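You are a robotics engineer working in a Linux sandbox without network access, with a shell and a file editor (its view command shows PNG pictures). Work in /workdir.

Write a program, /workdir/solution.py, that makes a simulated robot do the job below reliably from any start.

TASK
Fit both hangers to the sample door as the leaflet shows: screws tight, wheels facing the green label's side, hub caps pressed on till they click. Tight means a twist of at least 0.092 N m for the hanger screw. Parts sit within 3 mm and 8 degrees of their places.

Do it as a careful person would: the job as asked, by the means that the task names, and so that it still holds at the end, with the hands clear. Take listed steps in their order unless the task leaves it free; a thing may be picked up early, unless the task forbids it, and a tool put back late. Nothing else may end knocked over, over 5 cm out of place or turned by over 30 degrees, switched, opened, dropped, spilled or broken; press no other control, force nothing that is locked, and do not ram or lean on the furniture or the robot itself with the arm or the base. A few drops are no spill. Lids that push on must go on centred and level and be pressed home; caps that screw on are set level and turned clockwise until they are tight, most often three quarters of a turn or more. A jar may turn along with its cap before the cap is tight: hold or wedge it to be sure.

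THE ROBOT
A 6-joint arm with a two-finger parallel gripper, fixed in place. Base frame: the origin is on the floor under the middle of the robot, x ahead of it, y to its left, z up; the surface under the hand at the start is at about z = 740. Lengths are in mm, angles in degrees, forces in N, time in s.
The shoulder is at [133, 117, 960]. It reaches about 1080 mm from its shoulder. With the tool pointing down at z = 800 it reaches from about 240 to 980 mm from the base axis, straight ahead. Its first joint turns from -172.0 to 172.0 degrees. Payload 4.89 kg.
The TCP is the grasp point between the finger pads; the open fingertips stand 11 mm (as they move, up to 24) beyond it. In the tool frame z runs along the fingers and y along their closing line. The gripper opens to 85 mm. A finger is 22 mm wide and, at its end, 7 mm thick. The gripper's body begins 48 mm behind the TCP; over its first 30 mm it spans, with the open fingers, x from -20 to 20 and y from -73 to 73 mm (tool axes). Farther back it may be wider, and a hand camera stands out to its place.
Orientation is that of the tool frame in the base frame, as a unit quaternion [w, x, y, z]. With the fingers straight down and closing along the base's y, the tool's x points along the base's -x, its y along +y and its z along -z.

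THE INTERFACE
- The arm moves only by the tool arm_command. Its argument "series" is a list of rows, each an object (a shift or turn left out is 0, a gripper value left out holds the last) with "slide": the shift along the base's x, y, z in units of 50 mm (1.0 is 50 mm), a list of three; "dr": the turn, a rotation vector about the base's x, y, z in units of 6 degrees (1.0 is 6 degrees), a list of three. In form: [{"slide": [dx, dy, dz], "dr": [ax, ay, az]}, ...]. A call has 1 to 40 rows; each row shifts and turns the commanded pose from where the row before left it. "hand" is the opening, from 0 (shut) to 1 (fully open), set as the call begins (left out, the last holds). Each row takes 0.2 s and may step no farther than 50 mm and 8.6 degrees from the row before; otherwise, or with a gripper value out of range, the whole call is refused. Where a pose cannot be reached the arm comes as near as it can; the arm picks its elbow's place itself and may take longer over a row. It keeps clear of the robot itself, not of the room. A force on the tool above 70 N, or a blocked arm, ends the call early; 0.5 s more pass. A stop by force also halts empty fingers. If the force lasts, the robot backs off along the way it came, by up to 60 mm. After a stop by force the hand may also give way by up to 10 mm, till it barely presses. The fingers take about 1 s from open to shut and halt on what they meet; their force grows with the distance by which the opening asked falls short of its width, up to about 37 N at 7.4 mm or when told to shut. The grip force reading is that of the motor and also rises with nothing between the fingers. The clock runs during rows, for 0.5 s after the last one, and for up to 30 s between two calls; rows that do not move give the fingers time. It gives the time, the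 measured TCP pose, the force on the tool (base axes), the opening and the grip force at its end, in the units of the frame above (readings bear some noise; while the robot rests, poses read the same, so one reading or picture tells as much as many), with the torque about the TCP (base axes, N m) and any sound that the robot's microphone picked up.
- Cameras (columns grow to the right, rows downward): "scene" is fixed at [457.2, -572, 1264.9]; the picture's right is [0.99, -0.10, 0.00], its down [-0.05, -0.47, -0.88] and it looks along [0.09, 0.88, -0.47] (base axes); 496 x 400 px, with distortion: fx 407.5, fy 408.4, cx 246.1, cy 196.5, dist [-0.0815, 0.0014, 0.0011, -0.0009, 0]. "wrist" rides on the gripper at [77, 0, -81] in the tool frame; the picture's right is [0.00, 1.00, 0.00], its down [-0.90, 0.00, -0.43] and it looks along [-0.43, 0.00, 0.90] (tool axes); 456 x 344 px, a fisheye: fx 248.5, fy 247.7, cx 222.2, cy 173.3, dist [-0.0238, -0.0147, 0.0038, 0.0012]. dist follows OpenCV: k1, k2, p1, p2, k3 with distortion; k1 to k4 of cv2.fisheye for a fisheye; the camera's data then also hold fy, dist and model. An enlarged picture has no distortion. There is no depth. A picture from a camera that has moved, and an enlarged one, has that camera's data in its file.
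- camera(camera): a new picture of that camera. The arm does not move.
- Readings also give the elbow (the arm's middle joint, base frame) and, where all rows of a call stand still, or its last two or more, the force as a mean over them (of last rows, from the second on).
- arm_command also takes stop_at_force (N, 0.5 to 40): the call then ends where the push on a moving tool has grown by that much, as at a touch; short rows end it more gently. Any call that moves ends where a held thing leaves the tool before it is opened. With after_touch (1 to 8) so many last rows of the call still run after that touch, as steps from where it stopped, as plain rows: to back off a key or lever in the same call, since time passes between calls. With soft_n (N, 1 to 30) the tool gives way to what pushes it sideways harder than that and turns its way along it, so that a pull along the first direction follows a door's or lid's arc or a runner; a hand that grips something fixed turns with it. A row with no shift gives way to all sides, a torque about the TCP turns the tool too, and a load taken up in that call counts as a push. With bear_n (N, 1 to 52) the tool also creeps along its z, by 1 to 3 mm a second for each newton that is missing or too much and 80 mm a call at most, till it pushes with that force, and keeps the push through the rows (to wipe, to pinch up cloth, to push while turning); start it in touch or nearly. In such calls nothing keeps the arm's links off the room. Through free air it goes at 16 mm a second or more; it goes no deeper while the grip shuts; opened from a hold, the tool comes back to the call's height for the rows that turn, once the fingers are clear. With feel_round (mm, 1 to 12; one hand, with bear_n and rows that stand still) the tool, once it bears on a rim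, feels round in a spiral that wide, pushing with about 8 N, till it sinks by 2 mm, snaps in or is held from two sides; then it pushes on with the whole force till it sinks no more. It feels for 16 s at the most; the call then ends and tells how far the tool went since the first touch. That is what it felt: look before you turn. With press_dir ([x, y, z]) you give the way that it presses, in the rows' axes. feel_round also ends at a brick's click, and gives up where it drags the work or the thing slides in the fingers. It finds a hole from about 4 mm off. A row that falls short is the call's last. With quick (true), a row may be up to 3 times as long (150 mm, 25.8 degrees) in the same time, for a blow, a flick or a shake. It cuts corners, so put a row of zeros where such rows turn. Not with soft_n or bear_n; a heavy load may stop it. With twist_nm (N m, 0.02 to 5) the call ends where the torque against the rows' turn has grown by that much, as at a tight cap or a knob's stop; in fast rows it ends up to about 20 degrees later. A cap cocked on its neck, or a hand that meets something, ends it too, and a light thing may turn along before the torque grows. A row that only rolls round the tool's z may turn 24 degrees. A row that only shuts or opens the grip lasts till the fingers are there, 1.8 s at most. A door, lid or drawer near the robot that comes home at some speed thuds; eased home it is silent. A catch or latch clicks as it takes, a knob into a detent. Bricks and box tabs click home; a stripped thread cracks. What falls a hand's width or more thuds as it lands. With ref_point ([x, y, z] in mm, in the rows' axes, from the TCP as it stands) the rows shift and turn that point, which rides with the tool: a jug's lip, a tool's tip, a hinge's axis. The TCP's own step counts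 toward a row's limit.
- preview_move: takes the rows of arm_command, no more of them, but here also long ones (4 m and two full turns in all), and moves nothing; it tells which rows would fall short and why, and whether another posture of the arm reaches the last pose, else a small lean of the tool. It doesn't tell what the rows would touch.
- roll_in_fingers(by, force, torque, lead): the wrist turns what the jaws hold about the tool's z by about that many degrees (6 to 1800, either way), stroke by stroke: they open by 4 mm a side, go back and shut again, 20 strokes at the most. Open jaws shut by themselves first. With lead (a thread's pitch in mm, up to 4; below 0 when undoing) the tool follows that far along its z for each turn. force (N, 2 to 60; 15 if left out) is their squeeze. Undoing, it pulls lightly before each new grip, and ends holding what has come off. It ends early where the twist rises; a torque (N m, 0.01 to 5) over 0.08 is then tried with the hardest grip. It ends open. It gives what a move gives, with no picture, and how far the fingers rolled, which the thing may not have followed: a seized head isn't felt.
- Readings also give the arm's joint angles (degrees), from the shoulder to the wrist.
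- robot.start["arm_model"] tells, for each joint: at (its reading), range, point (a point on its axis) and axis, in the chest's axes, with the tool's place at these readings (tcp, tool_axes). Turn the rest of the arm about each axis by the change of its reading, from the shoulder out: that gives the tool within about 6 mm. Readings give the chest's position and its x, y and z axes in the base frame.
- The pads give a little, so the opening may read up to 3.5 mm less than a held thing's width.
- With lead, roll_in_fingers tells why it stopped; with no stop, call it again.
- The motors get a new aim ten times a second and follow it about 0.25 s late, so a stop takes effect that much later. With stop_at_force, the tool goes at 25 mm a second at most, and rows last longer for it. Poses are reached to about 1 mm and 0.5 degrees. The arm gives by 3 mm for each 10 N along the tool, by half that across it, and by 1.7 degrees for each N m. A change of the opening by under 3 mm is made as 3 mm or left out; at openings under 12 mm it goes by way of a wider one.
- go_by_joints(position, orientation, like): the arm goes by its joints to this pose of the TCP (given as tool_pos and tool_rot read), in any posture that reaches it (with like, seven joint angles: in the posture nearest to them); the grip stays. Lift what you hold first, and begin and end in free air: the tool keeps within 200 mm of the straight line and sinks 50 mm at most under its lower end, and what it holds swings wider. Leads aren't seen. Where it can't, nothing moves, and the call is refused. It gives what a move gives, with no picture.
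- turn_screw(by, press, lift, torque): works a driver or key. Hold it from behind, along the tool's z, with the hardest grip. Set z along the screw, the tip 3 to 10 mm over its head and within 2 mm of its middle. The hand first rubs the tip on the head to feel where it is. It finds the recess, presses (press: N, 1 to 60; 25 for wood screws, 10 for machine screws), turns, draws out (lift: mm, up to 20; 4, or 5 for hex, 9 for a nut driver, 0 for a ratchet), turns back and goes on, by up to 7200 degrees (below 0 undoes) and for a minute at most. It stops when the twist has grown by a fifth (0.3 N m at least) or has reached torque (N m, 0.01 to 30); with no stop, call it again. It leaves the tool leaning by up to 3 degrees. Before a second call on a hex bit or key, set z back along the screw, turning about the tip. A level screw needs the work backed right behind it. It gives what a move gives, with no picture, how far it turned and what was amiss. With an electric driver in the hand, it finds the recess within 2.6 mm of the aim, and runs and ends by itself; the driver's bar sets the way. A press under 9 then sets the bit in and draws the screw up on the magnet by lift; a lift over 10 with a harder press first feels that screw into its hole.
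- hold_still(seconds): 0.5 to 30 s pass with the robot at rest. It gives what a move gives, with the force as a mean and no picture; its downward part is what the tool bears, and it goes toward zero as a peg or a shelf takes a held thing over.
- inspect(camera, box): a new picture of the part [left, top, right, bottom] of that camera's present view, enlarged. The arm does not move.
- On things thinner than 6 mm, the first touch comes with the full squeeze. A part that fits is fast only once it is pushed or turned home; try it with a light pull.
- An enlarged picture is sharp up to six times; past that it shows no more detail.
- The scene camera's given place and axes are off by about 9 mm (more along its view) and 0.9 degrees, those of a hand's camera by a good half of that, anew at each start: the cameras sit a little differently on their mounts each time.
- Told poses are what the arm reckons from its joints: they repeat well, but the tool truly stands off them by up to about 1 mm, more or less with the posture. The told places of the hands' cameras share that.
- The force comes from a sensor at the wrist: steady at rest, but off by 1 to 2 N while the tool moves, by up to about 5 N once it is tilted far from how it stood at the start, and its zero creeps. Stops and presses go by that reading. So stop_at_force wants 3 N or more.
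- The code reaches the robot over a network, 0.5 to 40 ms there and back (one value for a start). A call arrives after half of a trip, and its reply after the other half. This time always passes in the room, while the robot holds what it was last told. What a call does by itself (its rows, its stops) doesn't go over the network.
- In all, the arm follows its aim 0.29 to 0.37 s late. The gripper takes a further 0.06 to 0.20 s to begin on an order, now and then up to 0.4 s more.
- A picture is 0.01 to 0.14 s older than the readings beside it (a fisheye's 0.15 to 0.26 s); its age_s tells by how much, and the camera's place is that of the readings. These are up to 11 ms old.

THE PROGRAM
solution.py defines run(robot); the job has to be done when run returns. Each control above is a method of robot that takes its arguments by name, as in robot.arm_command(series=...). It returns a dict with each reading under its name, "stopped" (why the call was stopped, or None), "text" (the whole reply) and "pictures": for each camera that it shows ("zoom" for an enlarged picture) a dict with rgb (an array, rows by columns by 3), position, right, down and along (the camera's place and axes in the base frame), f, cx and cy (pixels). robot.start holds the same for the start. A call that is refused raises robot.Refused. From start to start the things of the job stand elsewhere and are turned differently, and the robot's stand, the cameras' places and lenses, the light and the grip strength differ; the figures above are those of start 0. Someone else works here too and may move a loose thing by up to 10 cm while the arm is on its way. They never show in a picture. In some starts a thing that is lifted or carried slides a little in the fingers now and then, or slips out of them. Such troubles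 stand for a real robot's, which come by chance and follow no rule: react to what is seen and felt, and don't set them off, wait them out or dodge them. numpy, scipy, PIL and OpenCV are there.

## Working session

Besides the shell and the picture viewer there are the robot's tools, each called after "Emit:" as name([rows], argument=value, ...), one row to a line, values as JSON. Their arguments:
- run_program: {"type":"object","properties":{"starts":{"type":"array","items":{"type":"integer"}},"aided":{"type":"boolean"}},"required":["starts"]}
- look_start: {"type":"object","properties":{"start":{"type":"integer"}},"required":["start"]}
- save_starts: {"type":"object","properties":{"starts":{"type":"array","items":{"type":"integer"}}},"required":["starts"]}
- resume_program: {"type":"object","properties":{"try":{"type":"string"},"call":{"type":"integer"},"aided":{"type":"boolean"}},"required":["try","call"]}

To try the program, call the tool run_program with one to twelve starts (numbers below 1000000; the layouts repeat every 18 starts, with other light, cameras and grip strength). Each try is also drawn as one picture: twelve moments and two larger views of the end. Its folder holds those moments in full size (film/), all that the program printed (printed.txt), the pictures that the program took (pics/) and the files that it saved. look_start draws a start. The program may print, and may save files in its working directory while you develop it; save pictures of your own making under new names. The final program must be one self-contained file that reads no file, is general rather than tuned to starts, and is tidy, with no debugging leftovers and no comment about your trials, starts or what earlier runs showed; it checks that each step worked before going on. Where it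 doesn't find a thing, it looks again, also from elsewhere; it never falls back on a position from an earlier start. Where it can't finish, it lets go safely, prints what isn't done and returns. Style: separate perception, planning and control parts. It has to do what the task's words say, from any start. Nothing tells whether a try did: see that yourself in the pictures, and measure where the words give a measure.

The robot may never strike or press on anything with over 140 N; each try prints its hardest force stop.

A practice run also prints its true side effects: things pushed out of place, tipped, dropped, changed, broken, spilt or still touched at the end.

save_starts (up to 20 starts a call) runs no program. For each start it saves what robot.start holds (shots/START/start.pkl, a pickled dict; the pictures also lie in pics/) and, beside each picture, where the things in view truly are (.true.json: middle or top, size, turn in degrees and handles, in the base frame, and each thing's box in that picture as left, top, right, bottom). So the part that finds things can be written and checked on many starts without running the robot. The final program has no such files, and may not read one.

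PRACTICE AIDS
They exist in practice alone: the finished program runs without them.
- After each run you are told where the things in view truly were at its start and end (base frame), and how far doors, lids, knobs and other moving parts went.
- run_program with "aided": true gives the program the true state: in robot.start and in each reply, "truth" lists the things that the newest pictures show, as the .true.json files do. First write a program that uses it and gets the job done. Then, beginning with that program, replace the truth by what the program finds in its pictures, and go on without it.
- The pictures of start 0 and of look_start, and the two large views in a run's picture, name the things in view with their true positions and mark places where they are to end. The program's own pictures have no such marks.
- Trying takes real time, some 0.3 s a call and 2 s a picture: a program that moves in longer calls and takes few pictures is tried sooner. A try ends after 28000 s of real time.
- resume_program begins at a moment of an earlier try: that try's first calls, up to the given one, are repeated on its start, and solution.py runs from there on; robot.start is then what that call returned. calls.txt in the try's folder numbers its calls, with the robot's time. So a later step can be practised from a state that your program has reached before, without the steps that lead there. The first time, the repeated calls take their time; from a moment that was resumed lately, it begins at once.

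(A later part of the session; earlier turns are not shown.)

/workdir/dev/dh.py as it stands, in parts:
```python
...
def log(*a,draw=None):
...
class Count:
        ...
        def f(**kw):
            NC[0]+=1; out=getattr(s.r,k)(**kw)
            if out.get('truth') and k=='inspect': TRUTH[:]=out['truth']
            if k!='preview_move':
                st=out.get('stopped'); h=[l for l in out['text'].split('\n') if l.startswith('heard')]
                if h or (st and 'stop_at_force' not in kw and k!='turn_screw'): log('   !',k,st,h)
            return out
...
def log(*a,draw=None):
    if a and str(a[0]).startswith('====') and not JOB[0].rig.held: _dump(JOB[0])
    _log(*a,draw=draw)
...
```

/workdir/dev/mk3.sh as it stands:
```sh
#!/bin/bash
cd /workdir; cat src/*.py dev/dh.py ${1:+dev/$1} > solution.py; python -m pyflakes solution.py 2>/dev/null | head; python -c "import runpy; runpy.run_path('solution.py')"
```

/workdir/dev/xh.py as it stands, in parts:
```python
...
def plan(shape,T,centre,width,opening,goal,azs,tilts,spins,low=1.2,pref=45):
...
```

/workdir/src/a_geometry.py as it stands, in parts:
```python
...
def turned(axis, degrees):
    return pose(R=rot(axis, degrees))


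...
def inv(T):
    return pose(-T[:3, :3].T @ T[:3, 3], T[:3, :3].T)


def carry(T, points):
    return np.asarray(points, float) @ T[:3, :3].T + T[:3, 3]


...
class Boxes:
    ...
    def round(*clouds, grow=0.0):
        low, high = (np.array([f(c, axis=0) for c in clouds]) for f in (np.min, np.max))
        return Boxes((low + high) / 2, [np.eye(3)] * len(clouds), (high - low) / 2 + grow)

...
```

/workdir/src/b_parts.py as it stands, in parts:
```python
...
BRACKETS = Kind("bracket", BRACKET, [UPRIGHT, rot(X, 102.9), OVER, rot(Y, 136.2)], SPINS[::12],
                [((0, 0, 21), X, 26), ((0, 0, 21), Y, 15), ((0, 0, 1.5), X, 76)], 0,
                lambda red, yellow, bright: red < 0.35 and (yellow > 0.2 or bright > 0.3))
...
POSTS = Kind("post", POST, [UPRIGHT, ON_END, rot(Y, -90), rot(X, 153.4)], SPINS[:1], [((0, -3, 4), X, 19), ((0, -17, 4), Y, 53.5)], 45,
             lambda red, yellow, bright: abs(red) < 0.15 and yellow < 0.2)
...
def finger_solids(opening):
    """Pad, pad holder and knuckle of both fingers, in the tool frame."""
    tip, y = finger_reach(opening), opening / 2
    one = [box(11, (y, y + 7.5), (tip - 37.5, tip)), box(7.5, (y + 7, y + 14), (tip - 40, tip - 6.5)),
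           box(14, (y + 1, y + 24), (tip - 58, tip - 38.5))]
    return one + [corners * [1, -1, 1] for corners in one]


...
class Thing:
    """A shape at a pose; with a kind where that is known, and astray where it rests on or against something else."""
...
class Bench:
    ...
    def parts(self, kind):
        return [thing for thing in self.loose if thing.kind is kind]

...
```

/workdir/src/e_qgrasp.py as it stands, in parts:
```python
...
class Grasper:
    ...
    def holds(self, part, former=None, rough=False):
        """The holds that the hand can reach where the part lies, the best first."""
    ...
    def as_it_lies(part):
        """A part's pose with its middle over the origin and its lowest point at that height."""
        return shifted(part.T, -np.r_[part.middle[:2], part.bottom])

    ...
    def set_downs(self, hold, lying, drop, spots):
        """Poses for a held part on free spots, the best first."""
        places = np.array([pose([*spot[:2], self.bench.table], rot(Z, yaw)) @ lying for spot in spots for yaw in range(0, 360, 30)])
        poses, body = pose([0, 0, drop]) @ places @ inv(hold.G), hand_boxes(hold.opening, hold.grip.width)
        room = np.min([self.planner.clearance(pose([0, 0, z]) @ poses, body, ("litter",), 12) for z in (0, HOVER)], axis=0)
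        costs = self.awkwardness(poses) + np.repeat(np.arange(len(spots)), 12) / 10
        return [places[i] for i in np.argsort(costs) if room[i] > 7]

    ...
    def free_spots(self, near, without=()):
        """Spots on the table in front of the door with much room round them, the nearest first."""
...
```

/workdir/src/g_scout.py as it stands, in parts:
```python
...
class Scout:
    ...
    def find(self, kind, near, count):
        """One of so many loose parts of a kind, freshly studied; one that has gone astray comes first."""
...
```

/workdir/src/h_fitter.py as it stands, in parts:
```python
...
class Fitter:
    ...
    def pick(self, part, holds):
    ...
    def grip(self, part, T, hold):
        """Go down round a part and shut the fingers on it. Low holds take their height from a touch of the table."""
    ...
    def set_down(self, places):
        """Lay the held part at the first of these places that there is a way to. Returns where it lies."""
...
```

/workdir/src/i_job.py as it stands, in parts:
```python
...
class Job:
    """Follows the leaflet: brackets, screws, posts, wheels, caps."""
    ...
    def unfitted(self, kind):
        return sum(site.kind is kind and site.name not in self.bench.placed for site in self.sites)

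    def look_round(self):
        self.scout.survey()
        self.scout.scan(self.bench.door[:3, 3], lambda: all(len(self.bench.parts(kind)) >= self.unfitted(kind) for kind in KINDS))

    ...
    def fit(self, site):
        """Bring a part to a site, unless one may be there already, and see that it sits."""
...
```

```bash
cd /workdir && cat src/h_fitter.py
```

```text
# =====================================================================================
# Control: handling the parts
# =====================================================================================

NUDGES = ((0, 0), (0, 0), (1, 0), (-1, 0), (0, 1), (0, -1), (2, 0), (-2, 0))


class Fitter:
    """Picks parts up, lays them down and puts them into their sites."""

    def __init__(self, rig, scout):
        self.rig, self.arm, self.bench, self.scout = rig, rig.arm, rig.bench, scout
        self.grasper = Grasper(rig.planner)
        self.hold = self.lying = None
        self.lifts = 0

    def fetch(self, site, near, count):
        """Take one of so many parts so that it can go into the site, laying it anew first where that is needed."""
        for _ in range(6):
            part = self.scout.find(site.kind, near, count)
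            awkward = part.astray or part.troubles > 2
            holds = [] if awkward else self.grasper.direct_holds(part, site)
            staging = None if awkward or holds and holds[0].cost < FAIR_HOLD else self.grasper.staging(part, site)
            log('holds', part.kind.name, carry(inv(self.bench.door), part.middle).round(), len(holds), holds[:1] and describe(holds[0], part), 'staging', staging and (describe(staging[0], part), staging[1][:3, 3], staging[2]))  #DBG
            if staging:
                self.pick(part, staging[:1])
                near = self.set_down([staging[1:]])
            elif holds:
                return self.pick(part, holds[:10])
            else:
                near = self.bring_out(part)
        raise Setback(f"a {site.kind.name} cannot be laid right")

    def bring_out(self, part):
        """Get a part out of a tight place, or else its neighbour. Returns where to look for the part."""
        grasper, self.lifts = self.grasper, self.lifts + 1
        neighbours = [thing for thing in self.bench.loose
                      if thing.kind in KINDS and thing is not part and thing.gap(part.middle) < part.shape.radius + 20]
        holds = grasper.holds(part, rough=True)
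        shoves = grasper.shoves(part) if not holds or self.lifts % 3 == 0 and part.bottom < self.bench.table + 20 else []
        log('rough', len(holds), holds[:1] and describe(holds[0], part), 'shoves', len(shoves))  #DBG
        if shoves:
            return self.shove(part, shoves)
        if holds:
            return self.lift_out(part, holds)
        for neighbour in neighbours:
            holds = grasper.holds(neighbour, rough=True)
            if holds and self.scout.study(neighbour):
                self.lift_out(neighbour, holds)
                return part.middle
        return self.shove(part, grasper.shoves(part, neighbours))

    def lift_out(self, part, holds):
        """Lay a part on a free spot; one that stands on a narrow end is laid so that it topples. Returns where."""
        self.pick(part, holds[:30:3])
        self.lifts, size = 0, np.ptp(carry(part.T, part.shape.corners), axis=0)
        if size[2] > 1.8 * size[:2].max():
            self.lying = self.grasper.aslant(part.shape, self.hold)
        return self.empty_hand()

    def shove(self, part, shoves):
        """Push or drag a part into the open. Returns where to look for it."""
        rig, arm = self.rig, self.arm
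        arm.set_opening(0)
        for W, d, on_top in shoves[:30:3]:
            if rig.hover(W):
                log('shove', W[:3, 3], W[:3, 2], d, on_top)  #DBG
                if not arm.go(shifted(W, [0, 0, 3]), step=4, stop_at_force=5):
                    arm.settle(shifted(W, [0, 0, 3]), -Z, tolerance=0.6)
                    arm.touch(-Z, 7)
                    arm.shift([0, 0, -1.5 if on_top else 1.5])
                    log('   at', (arm.T - W)[:3, 3], arm.force)  #DBG
                    arm.shift(d, step=4, stop_at_force=10)
                    log('   end', (arm.T - W)[:3, 3], arm.force, arm.now['stopped'])  #DBG
                arm.shift([0, 0, W[2, 3] + HOVER - arm.p[2]], step=7)
                part.T = shifted(part.T, (arm.p - W[:3, 3]) * [1, 1, 0])
                arm.set_opening(30)
                return part.middle
        raise Setback(f"the hand cannot get at a {part.kind.name}")

    def pick(self, part, holds):
        rig, arm, shape = self.rig, self.arm, part.shape
        hold = next((h for h in holds if rig.hover(part.T @ inv(h.G), h.opening)), None)
        if hold is None:
            raise Setback(f"there is no way to a {part.kind.name}")
        view = rig.look(part.middle, shape.radius + 12, but=[part])
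        in_sight = edge_score([view], shape, part.T)[1] > 3 * shape.radius
        T = refine_lie([view], part.kind, part.T) if in_sight else part.T
        log('last look', (T - part.T)[:3, 3], turn_vector(T @ inv(part.T))[2].round(1), np.array(edge_score([view], shape, T)), draw=(view, shape, T))  #DBG
        if in_sight and edge_score([view], shape, T)[0] < 0.38:
            raise Setback(f"a {part.kind.name} has been moved")
        try:
            self.grip(part, T, hold)
        finally:
            arm.shift([0, 0, (T @ inv(hold.G))[2, 3] + HOVER - arm.p[2]], step=7)
        if not hold.rough:
            self.check_grip()

    def grip(self, part, T, hold):
        """Go down round a part and shut the fingers on it. Low holds take their height from a touch of the table."""
        arm, W = self.arm, T @ inv(hold.G)
        above = shifted(W, [0, 0, 3])
        arm.go(shifted(W, [0, 0, 30]), step=10)
        if arm.go(above, step=4, stop_at_force=8):
            raise Setback(f"the hand met something at a {part.kind.name}")
        arm.settle(above, -Z)
        rise = hold.gap + (finger_reach(hold.grip.width) - finger_reach(hold.opening)) * -W[2, 2]
        if hold.gap < 3 and arm.touch(-Z, arm.p[2] - W[2, 3] + rise + 2.5):
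            T = shifted(T, [0, 0, np.clip(arm.p[2] + rise - W[2, 3], -1.5, 1.5)])
            log('table', round(arm.p[2] + rise - W[2, 3], 2), 'rise', round(rise, 2))  #DBG
        arm.shift([0, 0, (T @ inv(hold.G))[2, 3] - arm.p[2]])
        arm.set_opening(0)
        off = carry(inv(arm.T) @ T, hold.grip.centre) - carry(hold.G, hold.grip.centre)
        log('gripped', arm.opening, off)  #DBG
        if not (arm.opening > 2 if hold.rough else -2.5 < arm.opening - hold.grip.width < 1.5):
            arm.set_opening(hold.opening)
            raise Setback(f"the fingers missed a {part.kind.name}")
        self.bench.forget(part)
        self.hold, self.lying = hold, self.grasper.as_it_lies(part)
        self.rig.held = Thing(part.shape, shifted(hold.G, off * [1, 0, 1]), part.kind)

    def check_grip(self):
        """See where the part sits between the pads; a part that has left them, or slid far, is a setback."""
        held, grip = self.rig.held, self.hold.grip
        self.arm.rest()
        if abs(self.arm.opening - grip.width) > 2.5:
            raise Setback(f"a {held.kind.name} slipped")
        view = self.rig.look(carry(self.arm.T, held.middle), held.shape.radius + 14, but=[held])
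        G, score = find_in_hand([view], held.shape, held.T, grip.centre, grip.width)
        log(draw=(view, held.shape, view.tool @ G))  #DBG
        if score < 0.3 or norm(carry(G, grip.centre) - carry(self.hold.G, grip.centre)) > 4:
            raise Setback(f"a {held.kind.name} slid in the fingers")
        if score > 0.38:
            held.T = G

    def release(self, retreat):
        self.arm.set_opening(self.hold.opening)
        self.rig.held = self.hold = None
        self.arm.shift(retreat, step=7)

    def set_down(self, places):
        """Lay the held part at the first of these places that there is a way to. Returns where it lies."""
        rig, arm, held = self.rig, self.arm, self.rig.held
        for T, drop in places:
            W = shifted(T @ inv(self.hold.G), [0, 0, drop])
            if rig.hover(W):
                if not arm.go(shifted(W, [0, 0, 6]), step=4, stop_at_force=5):
                    arm.touch(-Z, 10)
                arm.shift([0, 0, 1])
                self.release([0, 0, HOVER])
                self.bench.loose.append(Thing(held.shape, T, held.kind))
                return T[:3, 3]
        raise Setback(f"there is no place for a {held.kind.name}")

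    def empty_hand(self):
        """Lay down what is still in the fingers. Returns where to look for it."""
        self.arm.call("hold_still", seconds=1.5)
        if self.arm.opening < 2:
            self.rig.held = self.hold = None
            self.arm.set_opening(20)
            return self.arm.p
        spots = self.grasper.free_spots(self.arm.p)
        return self.set_down((T, 0) for T in self.grasper.set_downs(self.hold, self.lying, 0, spots)[::3])

    def insert(self, site):
        """Put the held part into its site and let it go."""
        arm, way = self.arm, self.scout.direction(*site.way)
        home = self.approach(site, way)
        try:
            self.seat(site, home, way)
        except Setback:
            arm.shift(-way * (site.depth + STANDOFF - (home @ inv(self.rig.held.T) - arm.T)[:3, 3] @ way), step=4)
            raise
        self.release(-WITHDRAW * arm.T[:3, 2])

    def approach(self, site, way):
        """Bring the part before its site, sighting the site on the way. Returns the part's pose at home."""
        rig, host, shape = self.rig, self.bench.placed[site.host], site.kind.shape
        for home, _ in self.grasper.goals(site, self.hold._replace(G=rig.held.T), -1.5)[:6]:
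            outside, views = shifted(home @ inv(rig.held.T), -way * (site.depth + STANDOFF)), []
            for rise in (45 if way[2] < -0.5 else -30, 0):
                if rig.travel(shifted(outside, [0, 0, rise])):
                    views.append(rig.look(carry(home, shape.middle), shape.radius + 20, but=[host]))
            if norm(self.arm.p - outside[:3, 3]) < 5:
                self.check_grip()
                axes = swing(Z, carry(home, shape.middle) - views[-1].eye)
                T = fit_pose(views, host.shape, host.T, (0.8, 0.8, 0, 0, 0, 0), axes, (2.5, 2.0, 1.2, 0.7, 0.4, 0.3))
                log('host', (T - host.T)[:3, 3], np.array(edge_score(views, host.shape, T)), 'q', self.arm.now['joint angles'], draw=(views[-1], host.shape, T))  #DBG
                return shifted(home, (T - host.T)[:3, 3])
        raise Setback(f"there is no way to the {site.name}")

    def seat(self, site, home, way):
        """Feel the part into its site, aiming anew after each miss."""
        arm, held = self.arm, self.rig.held
        inward = home[:3, :3].T @ way
        lead = held.shape.middle + inward * ((held.shape.corners - held.shape.middle) @ inward).max()
        ray = unit(carry(home, lead) - (home @ inv(held.T) @ self.rig.eye.mount)[:3, 3])
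        across = unit(np.cross(way, ray))
        axes = np.c_[np.cross(across, way), across, way]
        for nudge in NUDGES:
            W = shifted(home @ inv(held.T), axes[:, :2] @ nudge * site.play)
            ready = shifted(W, -way * (site.depth + 3))
            if arm.go(ready, step=4, stop_at_force=6):
                break
            arm.sounds.clear()
            arm.settle(ready, way, carry(held.T, lead), min(0.35, 0.5 * site.play))
            for force in site.forces:
                arm.touch(way, (W[:3, 3] - arm.p) @ way + 5, force)
                short = (W[:3, 3] - arm.p) @ way
                log('touch', nudge, force, 'short', round(short, 2), (arm.T - W)[:3, 3], turn_vector(arm.T @ inv(W)), arm.force)  #DBG
                if short < -3.5:
                    raise Setback(f"the {site.name} is not where it was felt for")
                if short < min(site.depth / 2.7, 2.2):
                    return
            if abs(ray @ way) > 0.5:
                self.sight_on_rim(site, home, axes)
            arm.shift(-way * (site.depth + 3 - short), step=4)
            if abs(ray @ way) <= 0.5:
                self.check_grip()
        raise Setback(f"the {site.name} does not go in")

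    def sight_on_rim(self, site, home, axes):
        """Correct the held part's pose while it rests on the mouth of its site, which fixes its distance."""
        held, way = self.rig.held, axes[:, 2]
        view = self.rig.look(carry(self.arm.T, held.middle), held.shape.radius + 6, but=[held])
        T = view.tool @ held.T
        if site.kind is BRACKETS:
            T = shifted(T, way * ((home - T)[:3, 3] @ way - site.depth))
        T = slide_search([view], held.shape, T, axes[:, 0], axes[:, 1], 5, 0.25)[0]
        T = fit_pose([view], held.shape, T, (2, 2, 0, 0, 0, 0 if held.kind.round else 2), axes, (0.6, 0.4, 0.3))
        log('on rim', (T - home)[:3, 3], turn_vector(T @ inv(home)), np.array(edge_score([view], held.shape, T)), draw=(view, held.shape, T))  #DBG
        if edge_score([view], held.shape, T)[0] > 0.4:
            held.T = inv(view.tool) @ T

    def press(self, site, short, force):
        """Press on a part that stands short of its place with the shut fingertips, up to a force. Returns whether it clicked."""
        rig, arm, way = self.rig, self.arm, self.scout.direction(*site.way)
        point = carry(self.bench.door @ site.place, site.crown) - way * short
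        arm.set_opening(0)
        W = next((W for W in self.grasper.pokes(point, way, arm.T) if rig.travel(shifted(W, -way * POKE_STANDOFF))), None)
        if W is None:
            raise Setback("there is no way to press a part home")
        arm.sounds.clear()
        arm.settle(shifted(W, -way * POKE_STANDOFF), way, tolerance=0.6)
        idle, give = arm.force, W[:3, :3] @ GIVE @ W[:3, :3].T
        arm.touch(way, POKE_STANDOFF + 6, 4)
        log('poke', (arm.T - W)[:3, 3], turn_vector(W @ inv(pose(R=DOWN))), arm.force - idle)  #DBG
        for _ in range(25 + int(short)):
            push = idle - arm.force
            if arm.heard("snap", "click") or push @ way > force or (arm.p - W[:3, 3]) @ way > 9 + short:
                break
            arm.shift(give @ (6 * way - 0.6 * (push - (push @ way) * way)))
        log('pressed', (arm.T - W)[:3, 3], arm.force - idle, arm.sounds)  #DBG
        clicked = arm.heard("snap", "click")
        arm.shift(give @ (arm.force - idle), step=3)
        arm.go(shifted(W, -way * POKE_STANDOFF), step=5)
        return clicked


# =====================================================================================
# Control: the electric driver
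# =====================================================================================

class Driver:
    """Takes the driver from its block, drives screws with it and puts it back."""

    GRIP_HEIGHT, OPENING = DRIVER_LENGTH - 19, 70.0

    def __init__(self, rig, scout):
        self.rig, self.arm, self.bench, self.scout = rig, rig.arm, rig.bench, scout

    @property
    def in_hand(self):
        return bool(self.rig.held) and self.rig.held.shape is DRIVER

    def take(self):
        """Grip it from above, with the camera on a side from which the way bar does not hide the tip."""
        rig, arm = self.rig, self.arm
        self.scout.study_driver()
        driver = self.bench.placed["driver"]
        tools = [pose([0, 0, self.GRIP_HEIGHT], rot(Z, yaw) @ DOWN) for yaw in (90, 270, 0, 180)]
        slack = rig.planner.kinematics.slack(rig.planner.kinematics.joints(driver.T @ np.array(tools)))
        room = rig.planner.clearance(driver.T @ np.array(tools), hand_boxes(self.OPENING), [driver])
        order = [i for i in np.argsort(np.arange(4) // 2 * 100 - slack) if room[i] > 5]
        tool = next((tools[i] for i in order if rig.travel(shifted(driver.T @ tools[i], [0, 0, 65]), self.OPENING)), None)
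        if tool is None:
            raise Setback("there is no way to the driver")
        view = rig.look(carry(driver.T, [0, 0, 190]), 55, but=[driver])
        T = fit_pose([view], DRIVER, driver.T, (2, 2, 0, 0, 0, 2), reaches=(4, 2, 1.2, 0.7, 0.4))
        log('driver top', (T - driver.T)[:3, 3], turn_vector(T @ inv(driver.T)), np.array(edge_score([view], DRIVER, T)), draw=(view, DRIVER, T))  #DBG
        if edge_score([view], DRIVER, T)[0] < 0.38:
            raise Setback("the driver has been moved")
        W = T @ tool
        arm.go(shifted(W, [0, 0, 45]))
        if not arm.go(W, step=4, stop_at_force=8):
            arm.settle(W, -Z, tolerance=0.4)
            arm.set_opening(0)
        if abs(arm.opening - DRIVER_WIDTH) > 2.5:
            arm.set_opening(self.OPENING)
            arm.go(shifted(W, [0, 0, 65]), step=10)
            raise Setback("the fingers missed the driver")
        self.bench.forget(driver)
        rig.held = Thing(DRIVER, inv(tool), boxes=DRIVER_BOXES)
        arm.shift([0, 0, BLOCK_HEIGHT + 30], step=8)

    def check_grip(self):
        """See where the tip is. Returns how far the driver leans in the fingers."""
        rig, held = self.rig, self.rig.held
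        self.arm.rest()
        if abs(self.arm.opening - DRIVER_WIDTH) > 2.5:
            raise Setback("the driver slipped")
        views = [rig.look(carry(self.arm.T @ held.T, [0, 0, z]), 40, but=[held]) for z in (60, self.GRIP_HEIGHT)]
        T = views[0].tool @ find_in_hand(views, DRIVER, held.T, [0, 0, self.GRIP_HEIGHT], DRIVER_WIDTH)[0]
        T = fit_pose(views, DRIVER, T, (1, 0.4, 1, 0.4, 1, 0.5), views[0].tool[:3, :3])
        log('driver in hand', (inv(views[0].tool) @ T)[:3, 3], turn_vector(inv(views[0].tool) @ T @ inv(held.T)), np.array(edge_score(views, DRIVER, T)), draw=(views[0], DRIVER, T))  #DBG
        log(draw=(views[1], DRIVER, T))  #DBG
        held.T = inv(views[0].tool) @ T
        return angle_between(held.T[:3, 2], -Z)

    def upright_over(self, point, R):
        """The tool pose, turned as R, that has the tip at the point; leaning toward the robot where the reach needs that."""
        for lean in np.arange(0, 6, 0.5):
            leaning = rot(np.cross(point, Z), lean) @ R
            T = pose(point - leaning @ self.rig.held.T[:3, 3], leaning)
            if self.rig.planner.slack(T)[0] > 4:
                break
        return T

    def drive(self, site):
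        """Drive the screw that stands at a site. Returns whether it sank home and resists the twist that is asked."""
        rig, arm = self.rig, self.arm
        head = carry(self.bench.door @ site.place, [0, 0, SCREW.corners[:, 2].max()])
        turns = [rot(Z, yaw) @ DOWN for yaw in range(0, 360, 20)]
        poses = np.array([self.upright_over(head + [0, 0, 30], R) for R in turns])
        room = np.minimum(rig.planner.clearance(pose([0, 0, -45]) @ poses, hand_boxes(DRIVER_WIDTH)), 30)
        order = np.argsort(np.abs(rig.planner.kinematics.joints(poses)[:, 5]) / 10 - room)
        R = next((turns[i] for i in order[:6] if room[i] > 8 and rig.travel(poses[i])), None)
        if R is None or self.check_grip() > 3:
            raise Setback(f"the driver cannot be set on the {site.name}")
        ready, tight = self.upright_over(head + [0, 0, 6], R), False
        if not arm.go(ready, step=4, stop_at_force=5):
            arm.settle(ready, -Z, rig.held.T[:3, 3], 0.5)
            arm.sounds.clear()
            arm.call("turn_screw", by=3600, press=12, lift=4, torque=0.3)
            sunk = ready[2, 3] - arm.p[2]
            log('driven', round(sunk, 1), arm.now['stopped'], arm.sounds, (arm.T - ready)[:3, 3], turn_vector(arm.T @ inv(ready)), 'lean', round(angle_between(ready[:3, 2], -Z), 1))  #DBG
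            tight = sunk > 6 + SCREW_STANDING - SCREW_TIGHT and arm.heard("click") and self.twist() > 1.5 * TIGHT_TWIST
            arm.shift([0, 0, max(sunk, 4)], step=6)
        arm.go(self.upright_over(head + [0, 0, 30], R), step=8)
        return tight

    def twist(self):
        """The torque with which the screw resists a slight turn of the driver."""
        arm, most, steps = self.arm, 0.0, 0
        while most < 2 * TIGHT_TWIST and steps < 4:
            arm.send(arm.rows(np.eye(4), turned(Z, -0.8)))
            most, steps = max(most, arm.now["torque"][2]), steps + 1
        arm.send(arm.rows(np.eye(4), turned(Z, 0.8 * steps)))
        log('twist', most, steps, arm.now['torque'])  #DBG
        return most

    def put_back(self):
        rig, arm, block = self.rig, self.arm, self.bench.placed["block"]
        R = block.T[:3, :3] @ rig.held.T[:3, :3].T
        R = swing(R[:, 2], -Z) @ R
        if not rig.travel(self.upright_over(carry(block.T, [0, 0, BLOCK_HEIGHT + 45]), R)):
            raise Setback("there is no way to the driver's block")
        self.check_grip()
        T = find_block(rig.look(carry(block.T, [0, 0, BLOCK_HEIGHT]), 75, but=[block]), block.T, 6)
        if T is None:
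            self.scout.seek_block()
            raise Setback("the driver's block has been moved")
        R = swing(R @ rig.held.T[:3, 2], Z) @ R
        for nudge in NUDGES[1:]:
            ready = self.upright_over(carry(T, [*np.multiply(nudge, 2.0), BLOCK_HEIGHT + 6]), R)
            arm.go(ready, step=8)
            arm.settle(ready, -Z, rig.held.T[:3, 3], 0.4)
            for force in (5, 8):
                arm.touch(-Z, carry(arm.T, rig.held.T[:3, 3])[2] - self.bench.table, force, step=2.5)
                height = carry(arm.T, rig.held.T[:3, 3])[2] - self.bench.table
                log('driver down', nudge, force, round(height, 1), arm.force)  #DBG
                if height < 20:
                    arm.set_opening(self.OPENING)
                    self.scout.set_driver(T, T @ IN_BLOCK)
                    rig.held = None
                    arm.shift(-70 * arm.T[:3, 2], step=10)
                    return
            arm.go(ready, step=6)
        raise Setback("the driver does not go into its block")
```

```bash
cd /workdir && cat src/i_job.py; cat dev/sum.sh; time python /tmp/t11.py "050_start77,050_start72" 1 2>&1 | tail -12
```

```text
# =====================================================================================
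# The job
# =====================================================================================

Step = namedtuple("Step", "name work site")
TRIES = 12


class Job:
    """Follows the leaflet: brackets, screws, posts, wheels, caps."""

    def __init__(self, robot):
        self.rig = Rig(robot)
        self.bench, self.scout = self.rig.bench, Scout(self.rig)
        self.fitter, self.driver = Fitter(self.rig, self.scout), Driver(self.rig, self.scout)
        self.sites, self.steps, self.done = leaflet_sites(), [], set()
        self.left_at = None
        for kind in KINDS:
            self.steps += [Step(f"fit the {site.name}", self.fit, site) for site in self.sites if site.kind is kind]
            self.steps += [Step(f"tighten the {site.name}", self.tighten, site) for site in self.sites if site.kind is kind is SCREWS]

    def to_do(self):
        return [step for step in self.steps if step.name not in self.done]

    def unfitted(self, kind):
        return sum(site.kind is kind and site.name not in self.bench.placed for site in self.sites)

    def look_round(self):
        self.scout.survey()
        self.scout.scan(self.bench.door[:3, 3], lambda: all(len(self.bench.parts(kind)) >= self.unfitted(kind) for kind in KINDS))

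    def assemble(self):
        """Always work on the first step that is not known to be done."""
        failures = Counter()
        while self.to_do():
            step = self.to_do()[0]
            if failures[step.name] >= TRIES:
                raise Setback(f"all tries to {step.name} failed")
            try:
                log('====', step.name)  #DBG
                step.work(step.site)
                self.done.add(step.name)
            except Setback as why:
                print(f"Setback: {why}.")
                log('SETBACK', why, self.rig.arm.now['stopped'], self.rig.arm.sounds, 'at', carry(inv(self.bench.door), self.rig.arm.p).round())  #DBG
                failures[step.name] += why.weight
                self.doubt(step)

    def doubt(self, step):
        """After a setback, have what the step builds on looked at again, unless that is screwed down."""
        if step.work == self.tighten:
            self.done.discard(f"fit the {step.site.name}")
        elif step.site.kind in (WHEELS, CAPS):
            self.done.discard(f"fit the {step.site.host}")

    def clear_hand(self):
        """Put away what is held, and note where that leaves a part."""
        if self.driver.in_hand:
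            self.driver.put_back()
        elif self.rig.held:
            self.left_at = self.fitter.empty_hand()

    def fit(self, site):
        """Bring a part to a site, unless one may be there already, and see that it sits."""
        home = self.bench.door @ site.place
        self.clear_hand()
        if site.name not in self.bench.placed:
            near, self.left_at = self.left_at, None
            if near is None or norm(near - home[:3, 3]) > 70:
                self.fitter.fetch(site, home[:3, 3] if near is None else near, self.unfitted(site.kind))
                self.fitter.insert(site)
        self.bench.placed[site.name] = Thing(site.kind.shape, home, site.kind)
        if not self.secure(site):
            del self.bench.placed[site.name]
            raise Setback(f"the {site.name} is not in its place")

    def secure(self, site):
        """Press a part home where it needs that. Returns whether it is seen to sit there."""
        is_cap, clicked = site.kind is CAPS, False
        for presses in range(4):
            short = self.scout.shortfall(site, (SCREW_STANDING - SCREW_TIGHT) * (site.kind is SCREWS))
            if short is None or short < site.leeway and (clicked or presses > 1 or not is_cap):
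                return short is not None
            if site.crown:
                clicked |= self.fitter.press(site, short, 50 if is_cap else 10)
        return False

    def tighten(self, site):
        if not self.driver.in_hand:
            self.clear_hand()
            self.driver.take()
        if not self.driver.drive(site):
            raise Setback(f"the {site.name} did not get tight")
        self.bench.placed[site.name].T = shifted(self.bench.door @ site.place, [0, 0, SCREW_TIGHT - SCREW_STANDING])

    def leave(self):
        """Put away what is still held and lift the hand clear."""
        self.clear_hand()
        if "door" in self.bench.placed:
            self.rig.face(self.bench.door[:3, 3], 1, 450, self.scout.direction(0, 0.6, 1))


def attempt(stage, tries):
    """Run a stage, again if it is cut short. Returns whether it came to its end."""
    for _ in range(tries):
        try:
            stage()
            return True
        except Setback as why:
            print(f"Stopped: {why}.")
            log('STOPPED', why)  #DBG
    return False


def run(robot):
    job = Job(robot)
    if attempt(job.look_round, 3):
        attempt(job.assemble, 1)
    attempt(job.leave, 3)
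    missing = [step.name for step in job.to_do()]
    print("Not done: " + ", ".join(missing) + "." if missing else "Both hangers are fitted.")
#!/bin/bash
# sum.sh RUNDIR...: the notable lines of the logs
for d in "$@"; do echo "## $d"; grep -E "SETBACK|STOPPED|Stopped|Not done|Both|real|Error|Traceback|  ! (arm|hold)" $d/log.txt $d/printed.txt -hs | grep -v "heard: snap'\]$" | cut -c1-150; done
77 bracket 0D-0 0D0 1(t31,d0,w26)0D0 1(t31,d0,w26)0D0 21(t31,d0,w26)0D0 21(t31,d0,w26)0D-0 3X 3X
77 screw 00D1 0D1 1X 1X
77 post 0D3 0D1 1(t12,d8,w54)0D3 1(t12,d8,w54)0D1 2(t12,d8,w54)0D2 20D1 3D2 33D2
77 wheel 0D1 0D1 1D2 1D1
77 cap 0D1 0D1 1D0 1D0 2D2 2D2
72 bracket 0D-0 0D-0 1(t31,d0,w26)0D0 1(t31,d0,w26)0D-0 21(t31,d7,w76)0D-0 21(t31,d0,w26)0D0 3X 3X
72 screw 00D1 00D1 1X 1X
72 post 0D1 0D1 1(t12,d8,w54)0D1 1(t12,d8,w54)0D1 2(t12,d8,w54)0D1 2(t19,d6,w54)0D1 3D2 3D2
72 wheel 0D1 0D1 1D0 1D2
72 cap 0D1 0D1 1D0 1D3 2D1 2D1
real	5m15.517s
user	5m14.762s
sys	0m0.633s
```

```bash
cd /workdir && cat dev/x21.py dev/dh.py; ls dev
```

```text
def run(robot):
    job=Job(Count(robot)); job.look_round(); f=job.fitter; g=f.grasper; b=job.bench; D=b.door; rig=job.rig; arm=rig.arm
    rng=np.random.default_rng(int(abs(D[0,3]*1000))%100000)
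    for kind in [KINDS[i] for i in rng.permutation(5)]:
        near=D[:3,3]
        for n in range(4):
            site=rng.choice([i for i,s in enumerate(job.sites) if s.kind is kind]); site=job.sites[site]; c0=NC[0]; ok=False
            log('====',kind.name,n)
            for t in range(6):
                try:
                    job.clear_hand()
                    if job.left_at is not None: near,job.left_at=job.left_at,None
                    f.fetch(site,near,job.unfitted(kind)); ok=True; break
                except Setback as why:
                    log('SETBACK',why)
                    if 'to be seen' in str(why): break
            log('RESULT',kind.name,n,ok,NC[0]-c0)
            if not ok or NC[0]>2600: break
            try:
                if n==3: job.clear_hand(); job.left_at=None; break
                way=job.scout.direction(*site.way); home=g.goals(site,f.hold._replace(G=rig.held.T),-1.5)[0][0]
                out=shifted(home@inv(rig.held.T),-way*(site.depth+STANDOFF)+[0,0,45])
                poses=np.concatenate(next(rig.planner.routes(arm.T,out,rig.body())))
                rig.travel(poses[int(len(poses)*rng.uniform(.25,1)**.7)-1])
                near=arm.p; log('DROP',carry(inv(D),carry(arm.T,rig.held.middle)).round())
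                arm.set_opening(min(85,f.hold.grip.width+20)); rig.held=f.hold=None; arm.call('hold_still',seconds=2)
            except (Setback,StopIteration,IndexError) as why: log('SETBACK (drop)',why)
        if NC[0]>2600: break
    log('real',round(time.time()-T0))


np.set_printoptions(precision=2,suppress=True,linewidth=200)
import pickle,time
TRUTH=[]; NC=[0]; T0=time.time()
def log(*a,draw=None):
    if a:
        with open('log.txt','a') as f: f.write(_re.sub(r'np\.float\d+\(([^)]*)\)|array\(([^)]*)\)',lambda m:m.group(1) or m.group(2),' '.join(map(str,(f'[{NC[0]}]',)+a)))+'\n')
    if draw:
        view,sh,T=draw; im=view.rgb[:,:,::-1].copy()
        for p in view.outline(sh,T)[1]: cv2.circle(im,tuple((p*16).round().astype(int)),8,(0,255,0) if sh is CAP else (0,0,255),-1,cv2.LINE_AA,4)
        cv2.imwrite(f'o{view.n:04d}.jpg',im)
        name={id(BRACKET):'bracket',id(SCREW):'hanger screw',id(POST):'post',id(WHEEL):'wheel',id(CAP):'cap',id(DRIVER):'screwdriver',id(TOOL_BLOCK):'tool block'}.get(id(sh),'door')
        m=carry(T,[0,0,153] if sh is DRIVER else sh.middle); c=[np.array(t['centre']) for t in TRUTH if t['name'].endswith(name) and 'centre' in t]
        if c:
            e=min(c,key=lambda p:norm(p-m))-m
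            if norm(e)>1.6: _log('      truth-est',name,e.round(1),'tool',(e@view.tool[:3,:3]).round(1))
class Count:
    def __init__(s,r): s.r=r; s.start=r.start; s.Refused=r.Refused
    def __getattr__(s,k):
        def f(**kw):
            NC[0]+=1; out=getattr(s.r,k)(**kw)
            if out.get('truth') and k=='inspect': TRUTH[:]=out['truth']
            if k!='preview_move':
                st=out.get('stopped'); h=[l for l in out['text'].split('\n') if l.startswith('heard')]
                if h or (st and 'stop_at_force' not in kw and k!='turn_screw'): log('   !',k,st,h)
            return out
        return f
_lb=Eye.look_box
def _look_box(self,*a,**k):
    v=_lb(self,*a,**k); v.n=NC[0]
    pickle.dump(dict(jpg=cv2.imencode('.png',v.rgb)[1],tool=v.tool,T=v.T,f=v.f,c=v.centre,op=self.arm.opening),open(f'v{NC[0]:04d}.pkl','wb')); return v
Eye.look_box=_look_box
_run=run
def run(robot):
    _run(Count(robot)); log('real',round(time.time()-T0),'cpu',round(time.process_time()))
def describe(h,part):
    W=part.T@inv(h.G); return dict(lean=round(angle_between(W[:3,2],-Z)),az=round(heading(-W[:3,2])),camup=bool(W[2,0]>-.01),w=h.grip.width,op=h.opening,cost=round(float(h.cost),1))
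import re as _re
def _dump(job):
    b=job.bench; st={k:v for k,v in job.start.items() if k!='truth'}; w=dict(st['pictures']['wrist']); w['rgb']=np.zeros(w['rgb'].shape[:2]+(0,),np.uint8); st['pictures']={'wrist':w}
    pickle.dump(dict(start=st,mount=job.rig.eye.mount,table=b.table,placed={k:t.T for k,t in b.placed.items()},loose=[(t.kind and t.kind.name,t.T,None if t.kind else t.shape.corners) for t in b.loose],done=job.done,now={k:v for k,v in job.rig.arm.now.items() if k!='pictures'}),open(f's{NC[0]:04d}.pkl','wb'))
_ji=Job.__init__
def _init(self,robot):
    _ji(self,robot); self.start=robot.start; JOB[:]=[self]
JOB=[]; Job.__init__=_init
_log=log
def log(*a,draw=None):
    if a and str(a[0]).startswith('====') and not JOB[0].rig.held: _dump(JOB[0])
    _log(*a,draw=draw)
def restore(robot,d):
    now=robot.start; robot.start=d['start']; job=Job(robot); job.rig.arm.now=now; job.rig.arm.resting=False; b=job.bench; K={k.name:k for k in KINDS+BYSTANDERS}
    job.rig.eye.mount=d['mount']; b.table=d['table']; P=d['placed']; job.scout.set_door(P['door']); job.scout.set_driver(P['block'],P['driver'])
    b.placed['leaflet']=Thing(LEAFLET,P['leaflet'],boxes=LEAFLET_BOXES); job.done=d['done']
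    for s in job.sites:
        if s.name in P: b.placed[s.name]=Thing(s.kind.shape,P[s.name],s.kind)
    b.loose=[Thing(K[k].shape,T,K[k]) if k else Thing(Shape([c],step=100),T) for k,T,c in d['loose']]
    return job
ba1.py
base.py
cal18.pkl
cal2.npy
dh.py
dims.py
e1.py
e2.py
e3.py
e4.py
ed.py
l1.py
l10.py
l11.py
l12.py
l2.py
l3.py
l4.py
l5.py
l6.py
l7.py
l8.py
l9.py
lib.py
loose0.pkl
loose1.pkl
loose10.pkl
loose11.pkl
loose12.pkl
loose13.pkl
loose14.pkl
loose15.pkl
loose16.pkl
loose17.pkl
loose2.pkl
loose3.pkl
loose4.pkl
loose5.pkl
loose6.pkl
loose7.pkl
loose8.pkl
loose9.pkl
m1.py
m2.py
m3.py
m4.py
m5.py
m6.py
mk.sh
mk2.sh
mk3.sh
mont.py
off.py
p1.py
p2.py
p3.py
p4.py
p5.py
res.sh
sum.sh
t1.py
t2.py
t3.py
t4.py
t5.py
t6.py
t7.py
vm.py
x1.py
x10.py
x11.py
x12.py
x13.py
x14.py
x15.py
x16.py
x17.py
x2.py
x20.py
x21.py
x3.py
x4.py
x5.py
x6.py
x7.py
x8.py
x9.py
xh.py
```

```bash
cd /workdir && cat > dev/x22.py <<'E'

def run(robot):
    job=Job(Count(robot)); job.look_round(); f=job.fitter; g=f.grasper; b=job.bench; D=b.door; rig=job.rig; arm=rig.arm
    rng=np.random.default_rng(int(abs(D[0,3]*1000))%100000)
    for kind in (BRACKETS,BRACKETS,POSTS,POSTS):
        site=[s for s in job.sites if s.kind is kind and s.name not in b.placed][0]
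        try:
            log('====','tip',site.name)
            part=job.scout.find(kind,D[:3,3],job.unfitted(kind)); holds=g.holds(part); spots=g.free_spots(part.middle,(part,)); plan=None
            r=1 if kind is BRACKETS else int(rng.integers(1,3))
            for hold in holds:
                for twin in kind.twins:
                    W=kind.rests[r]@twin@inv(hold.G); lean=np.degrees(np.arctan2(W[2,0],-W[2,2])); tilt=np.clip(lean,-40,60)-lean
                    if abs(W[2,1])<.05 and abs(tilt)<25 and not plan:
                        lying=g.as_it_lies(Thing(kind.shape,W@turned(Y,tilt)@hold.G,kind)); drop=max(0,.5-carry(lying@inv(hold.G),np.vstack(finger_solids(hold.grip.width)))[:,2].min())
                        pl=g.set_downs(hold,lying,drop,spots) if drop<16 else []
                        if pl: plan=hold,[(pl[i],drop) for i in rng.permutation(min(len(pl),25))]
            if plan:
                f.pick(part,[plan[0]]); job.left_at=None; near=f.set_down(plan[1]); log('TIPPED',kind.name,r)
                for t in b.parts(kind)[:-1]: t.troubles=2
        except Setback as why: log('SETBACK (tip)',why)
        for t in range(5):
            try:
                log('====',site.name); job.fit(site); log('RESULT ok'); break
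            except Setback as why: log('SETBACK',why)
    log('real',round(time.time()-T0))
E
dev/mk3.sh x22.py
```

```text
(no output)
```

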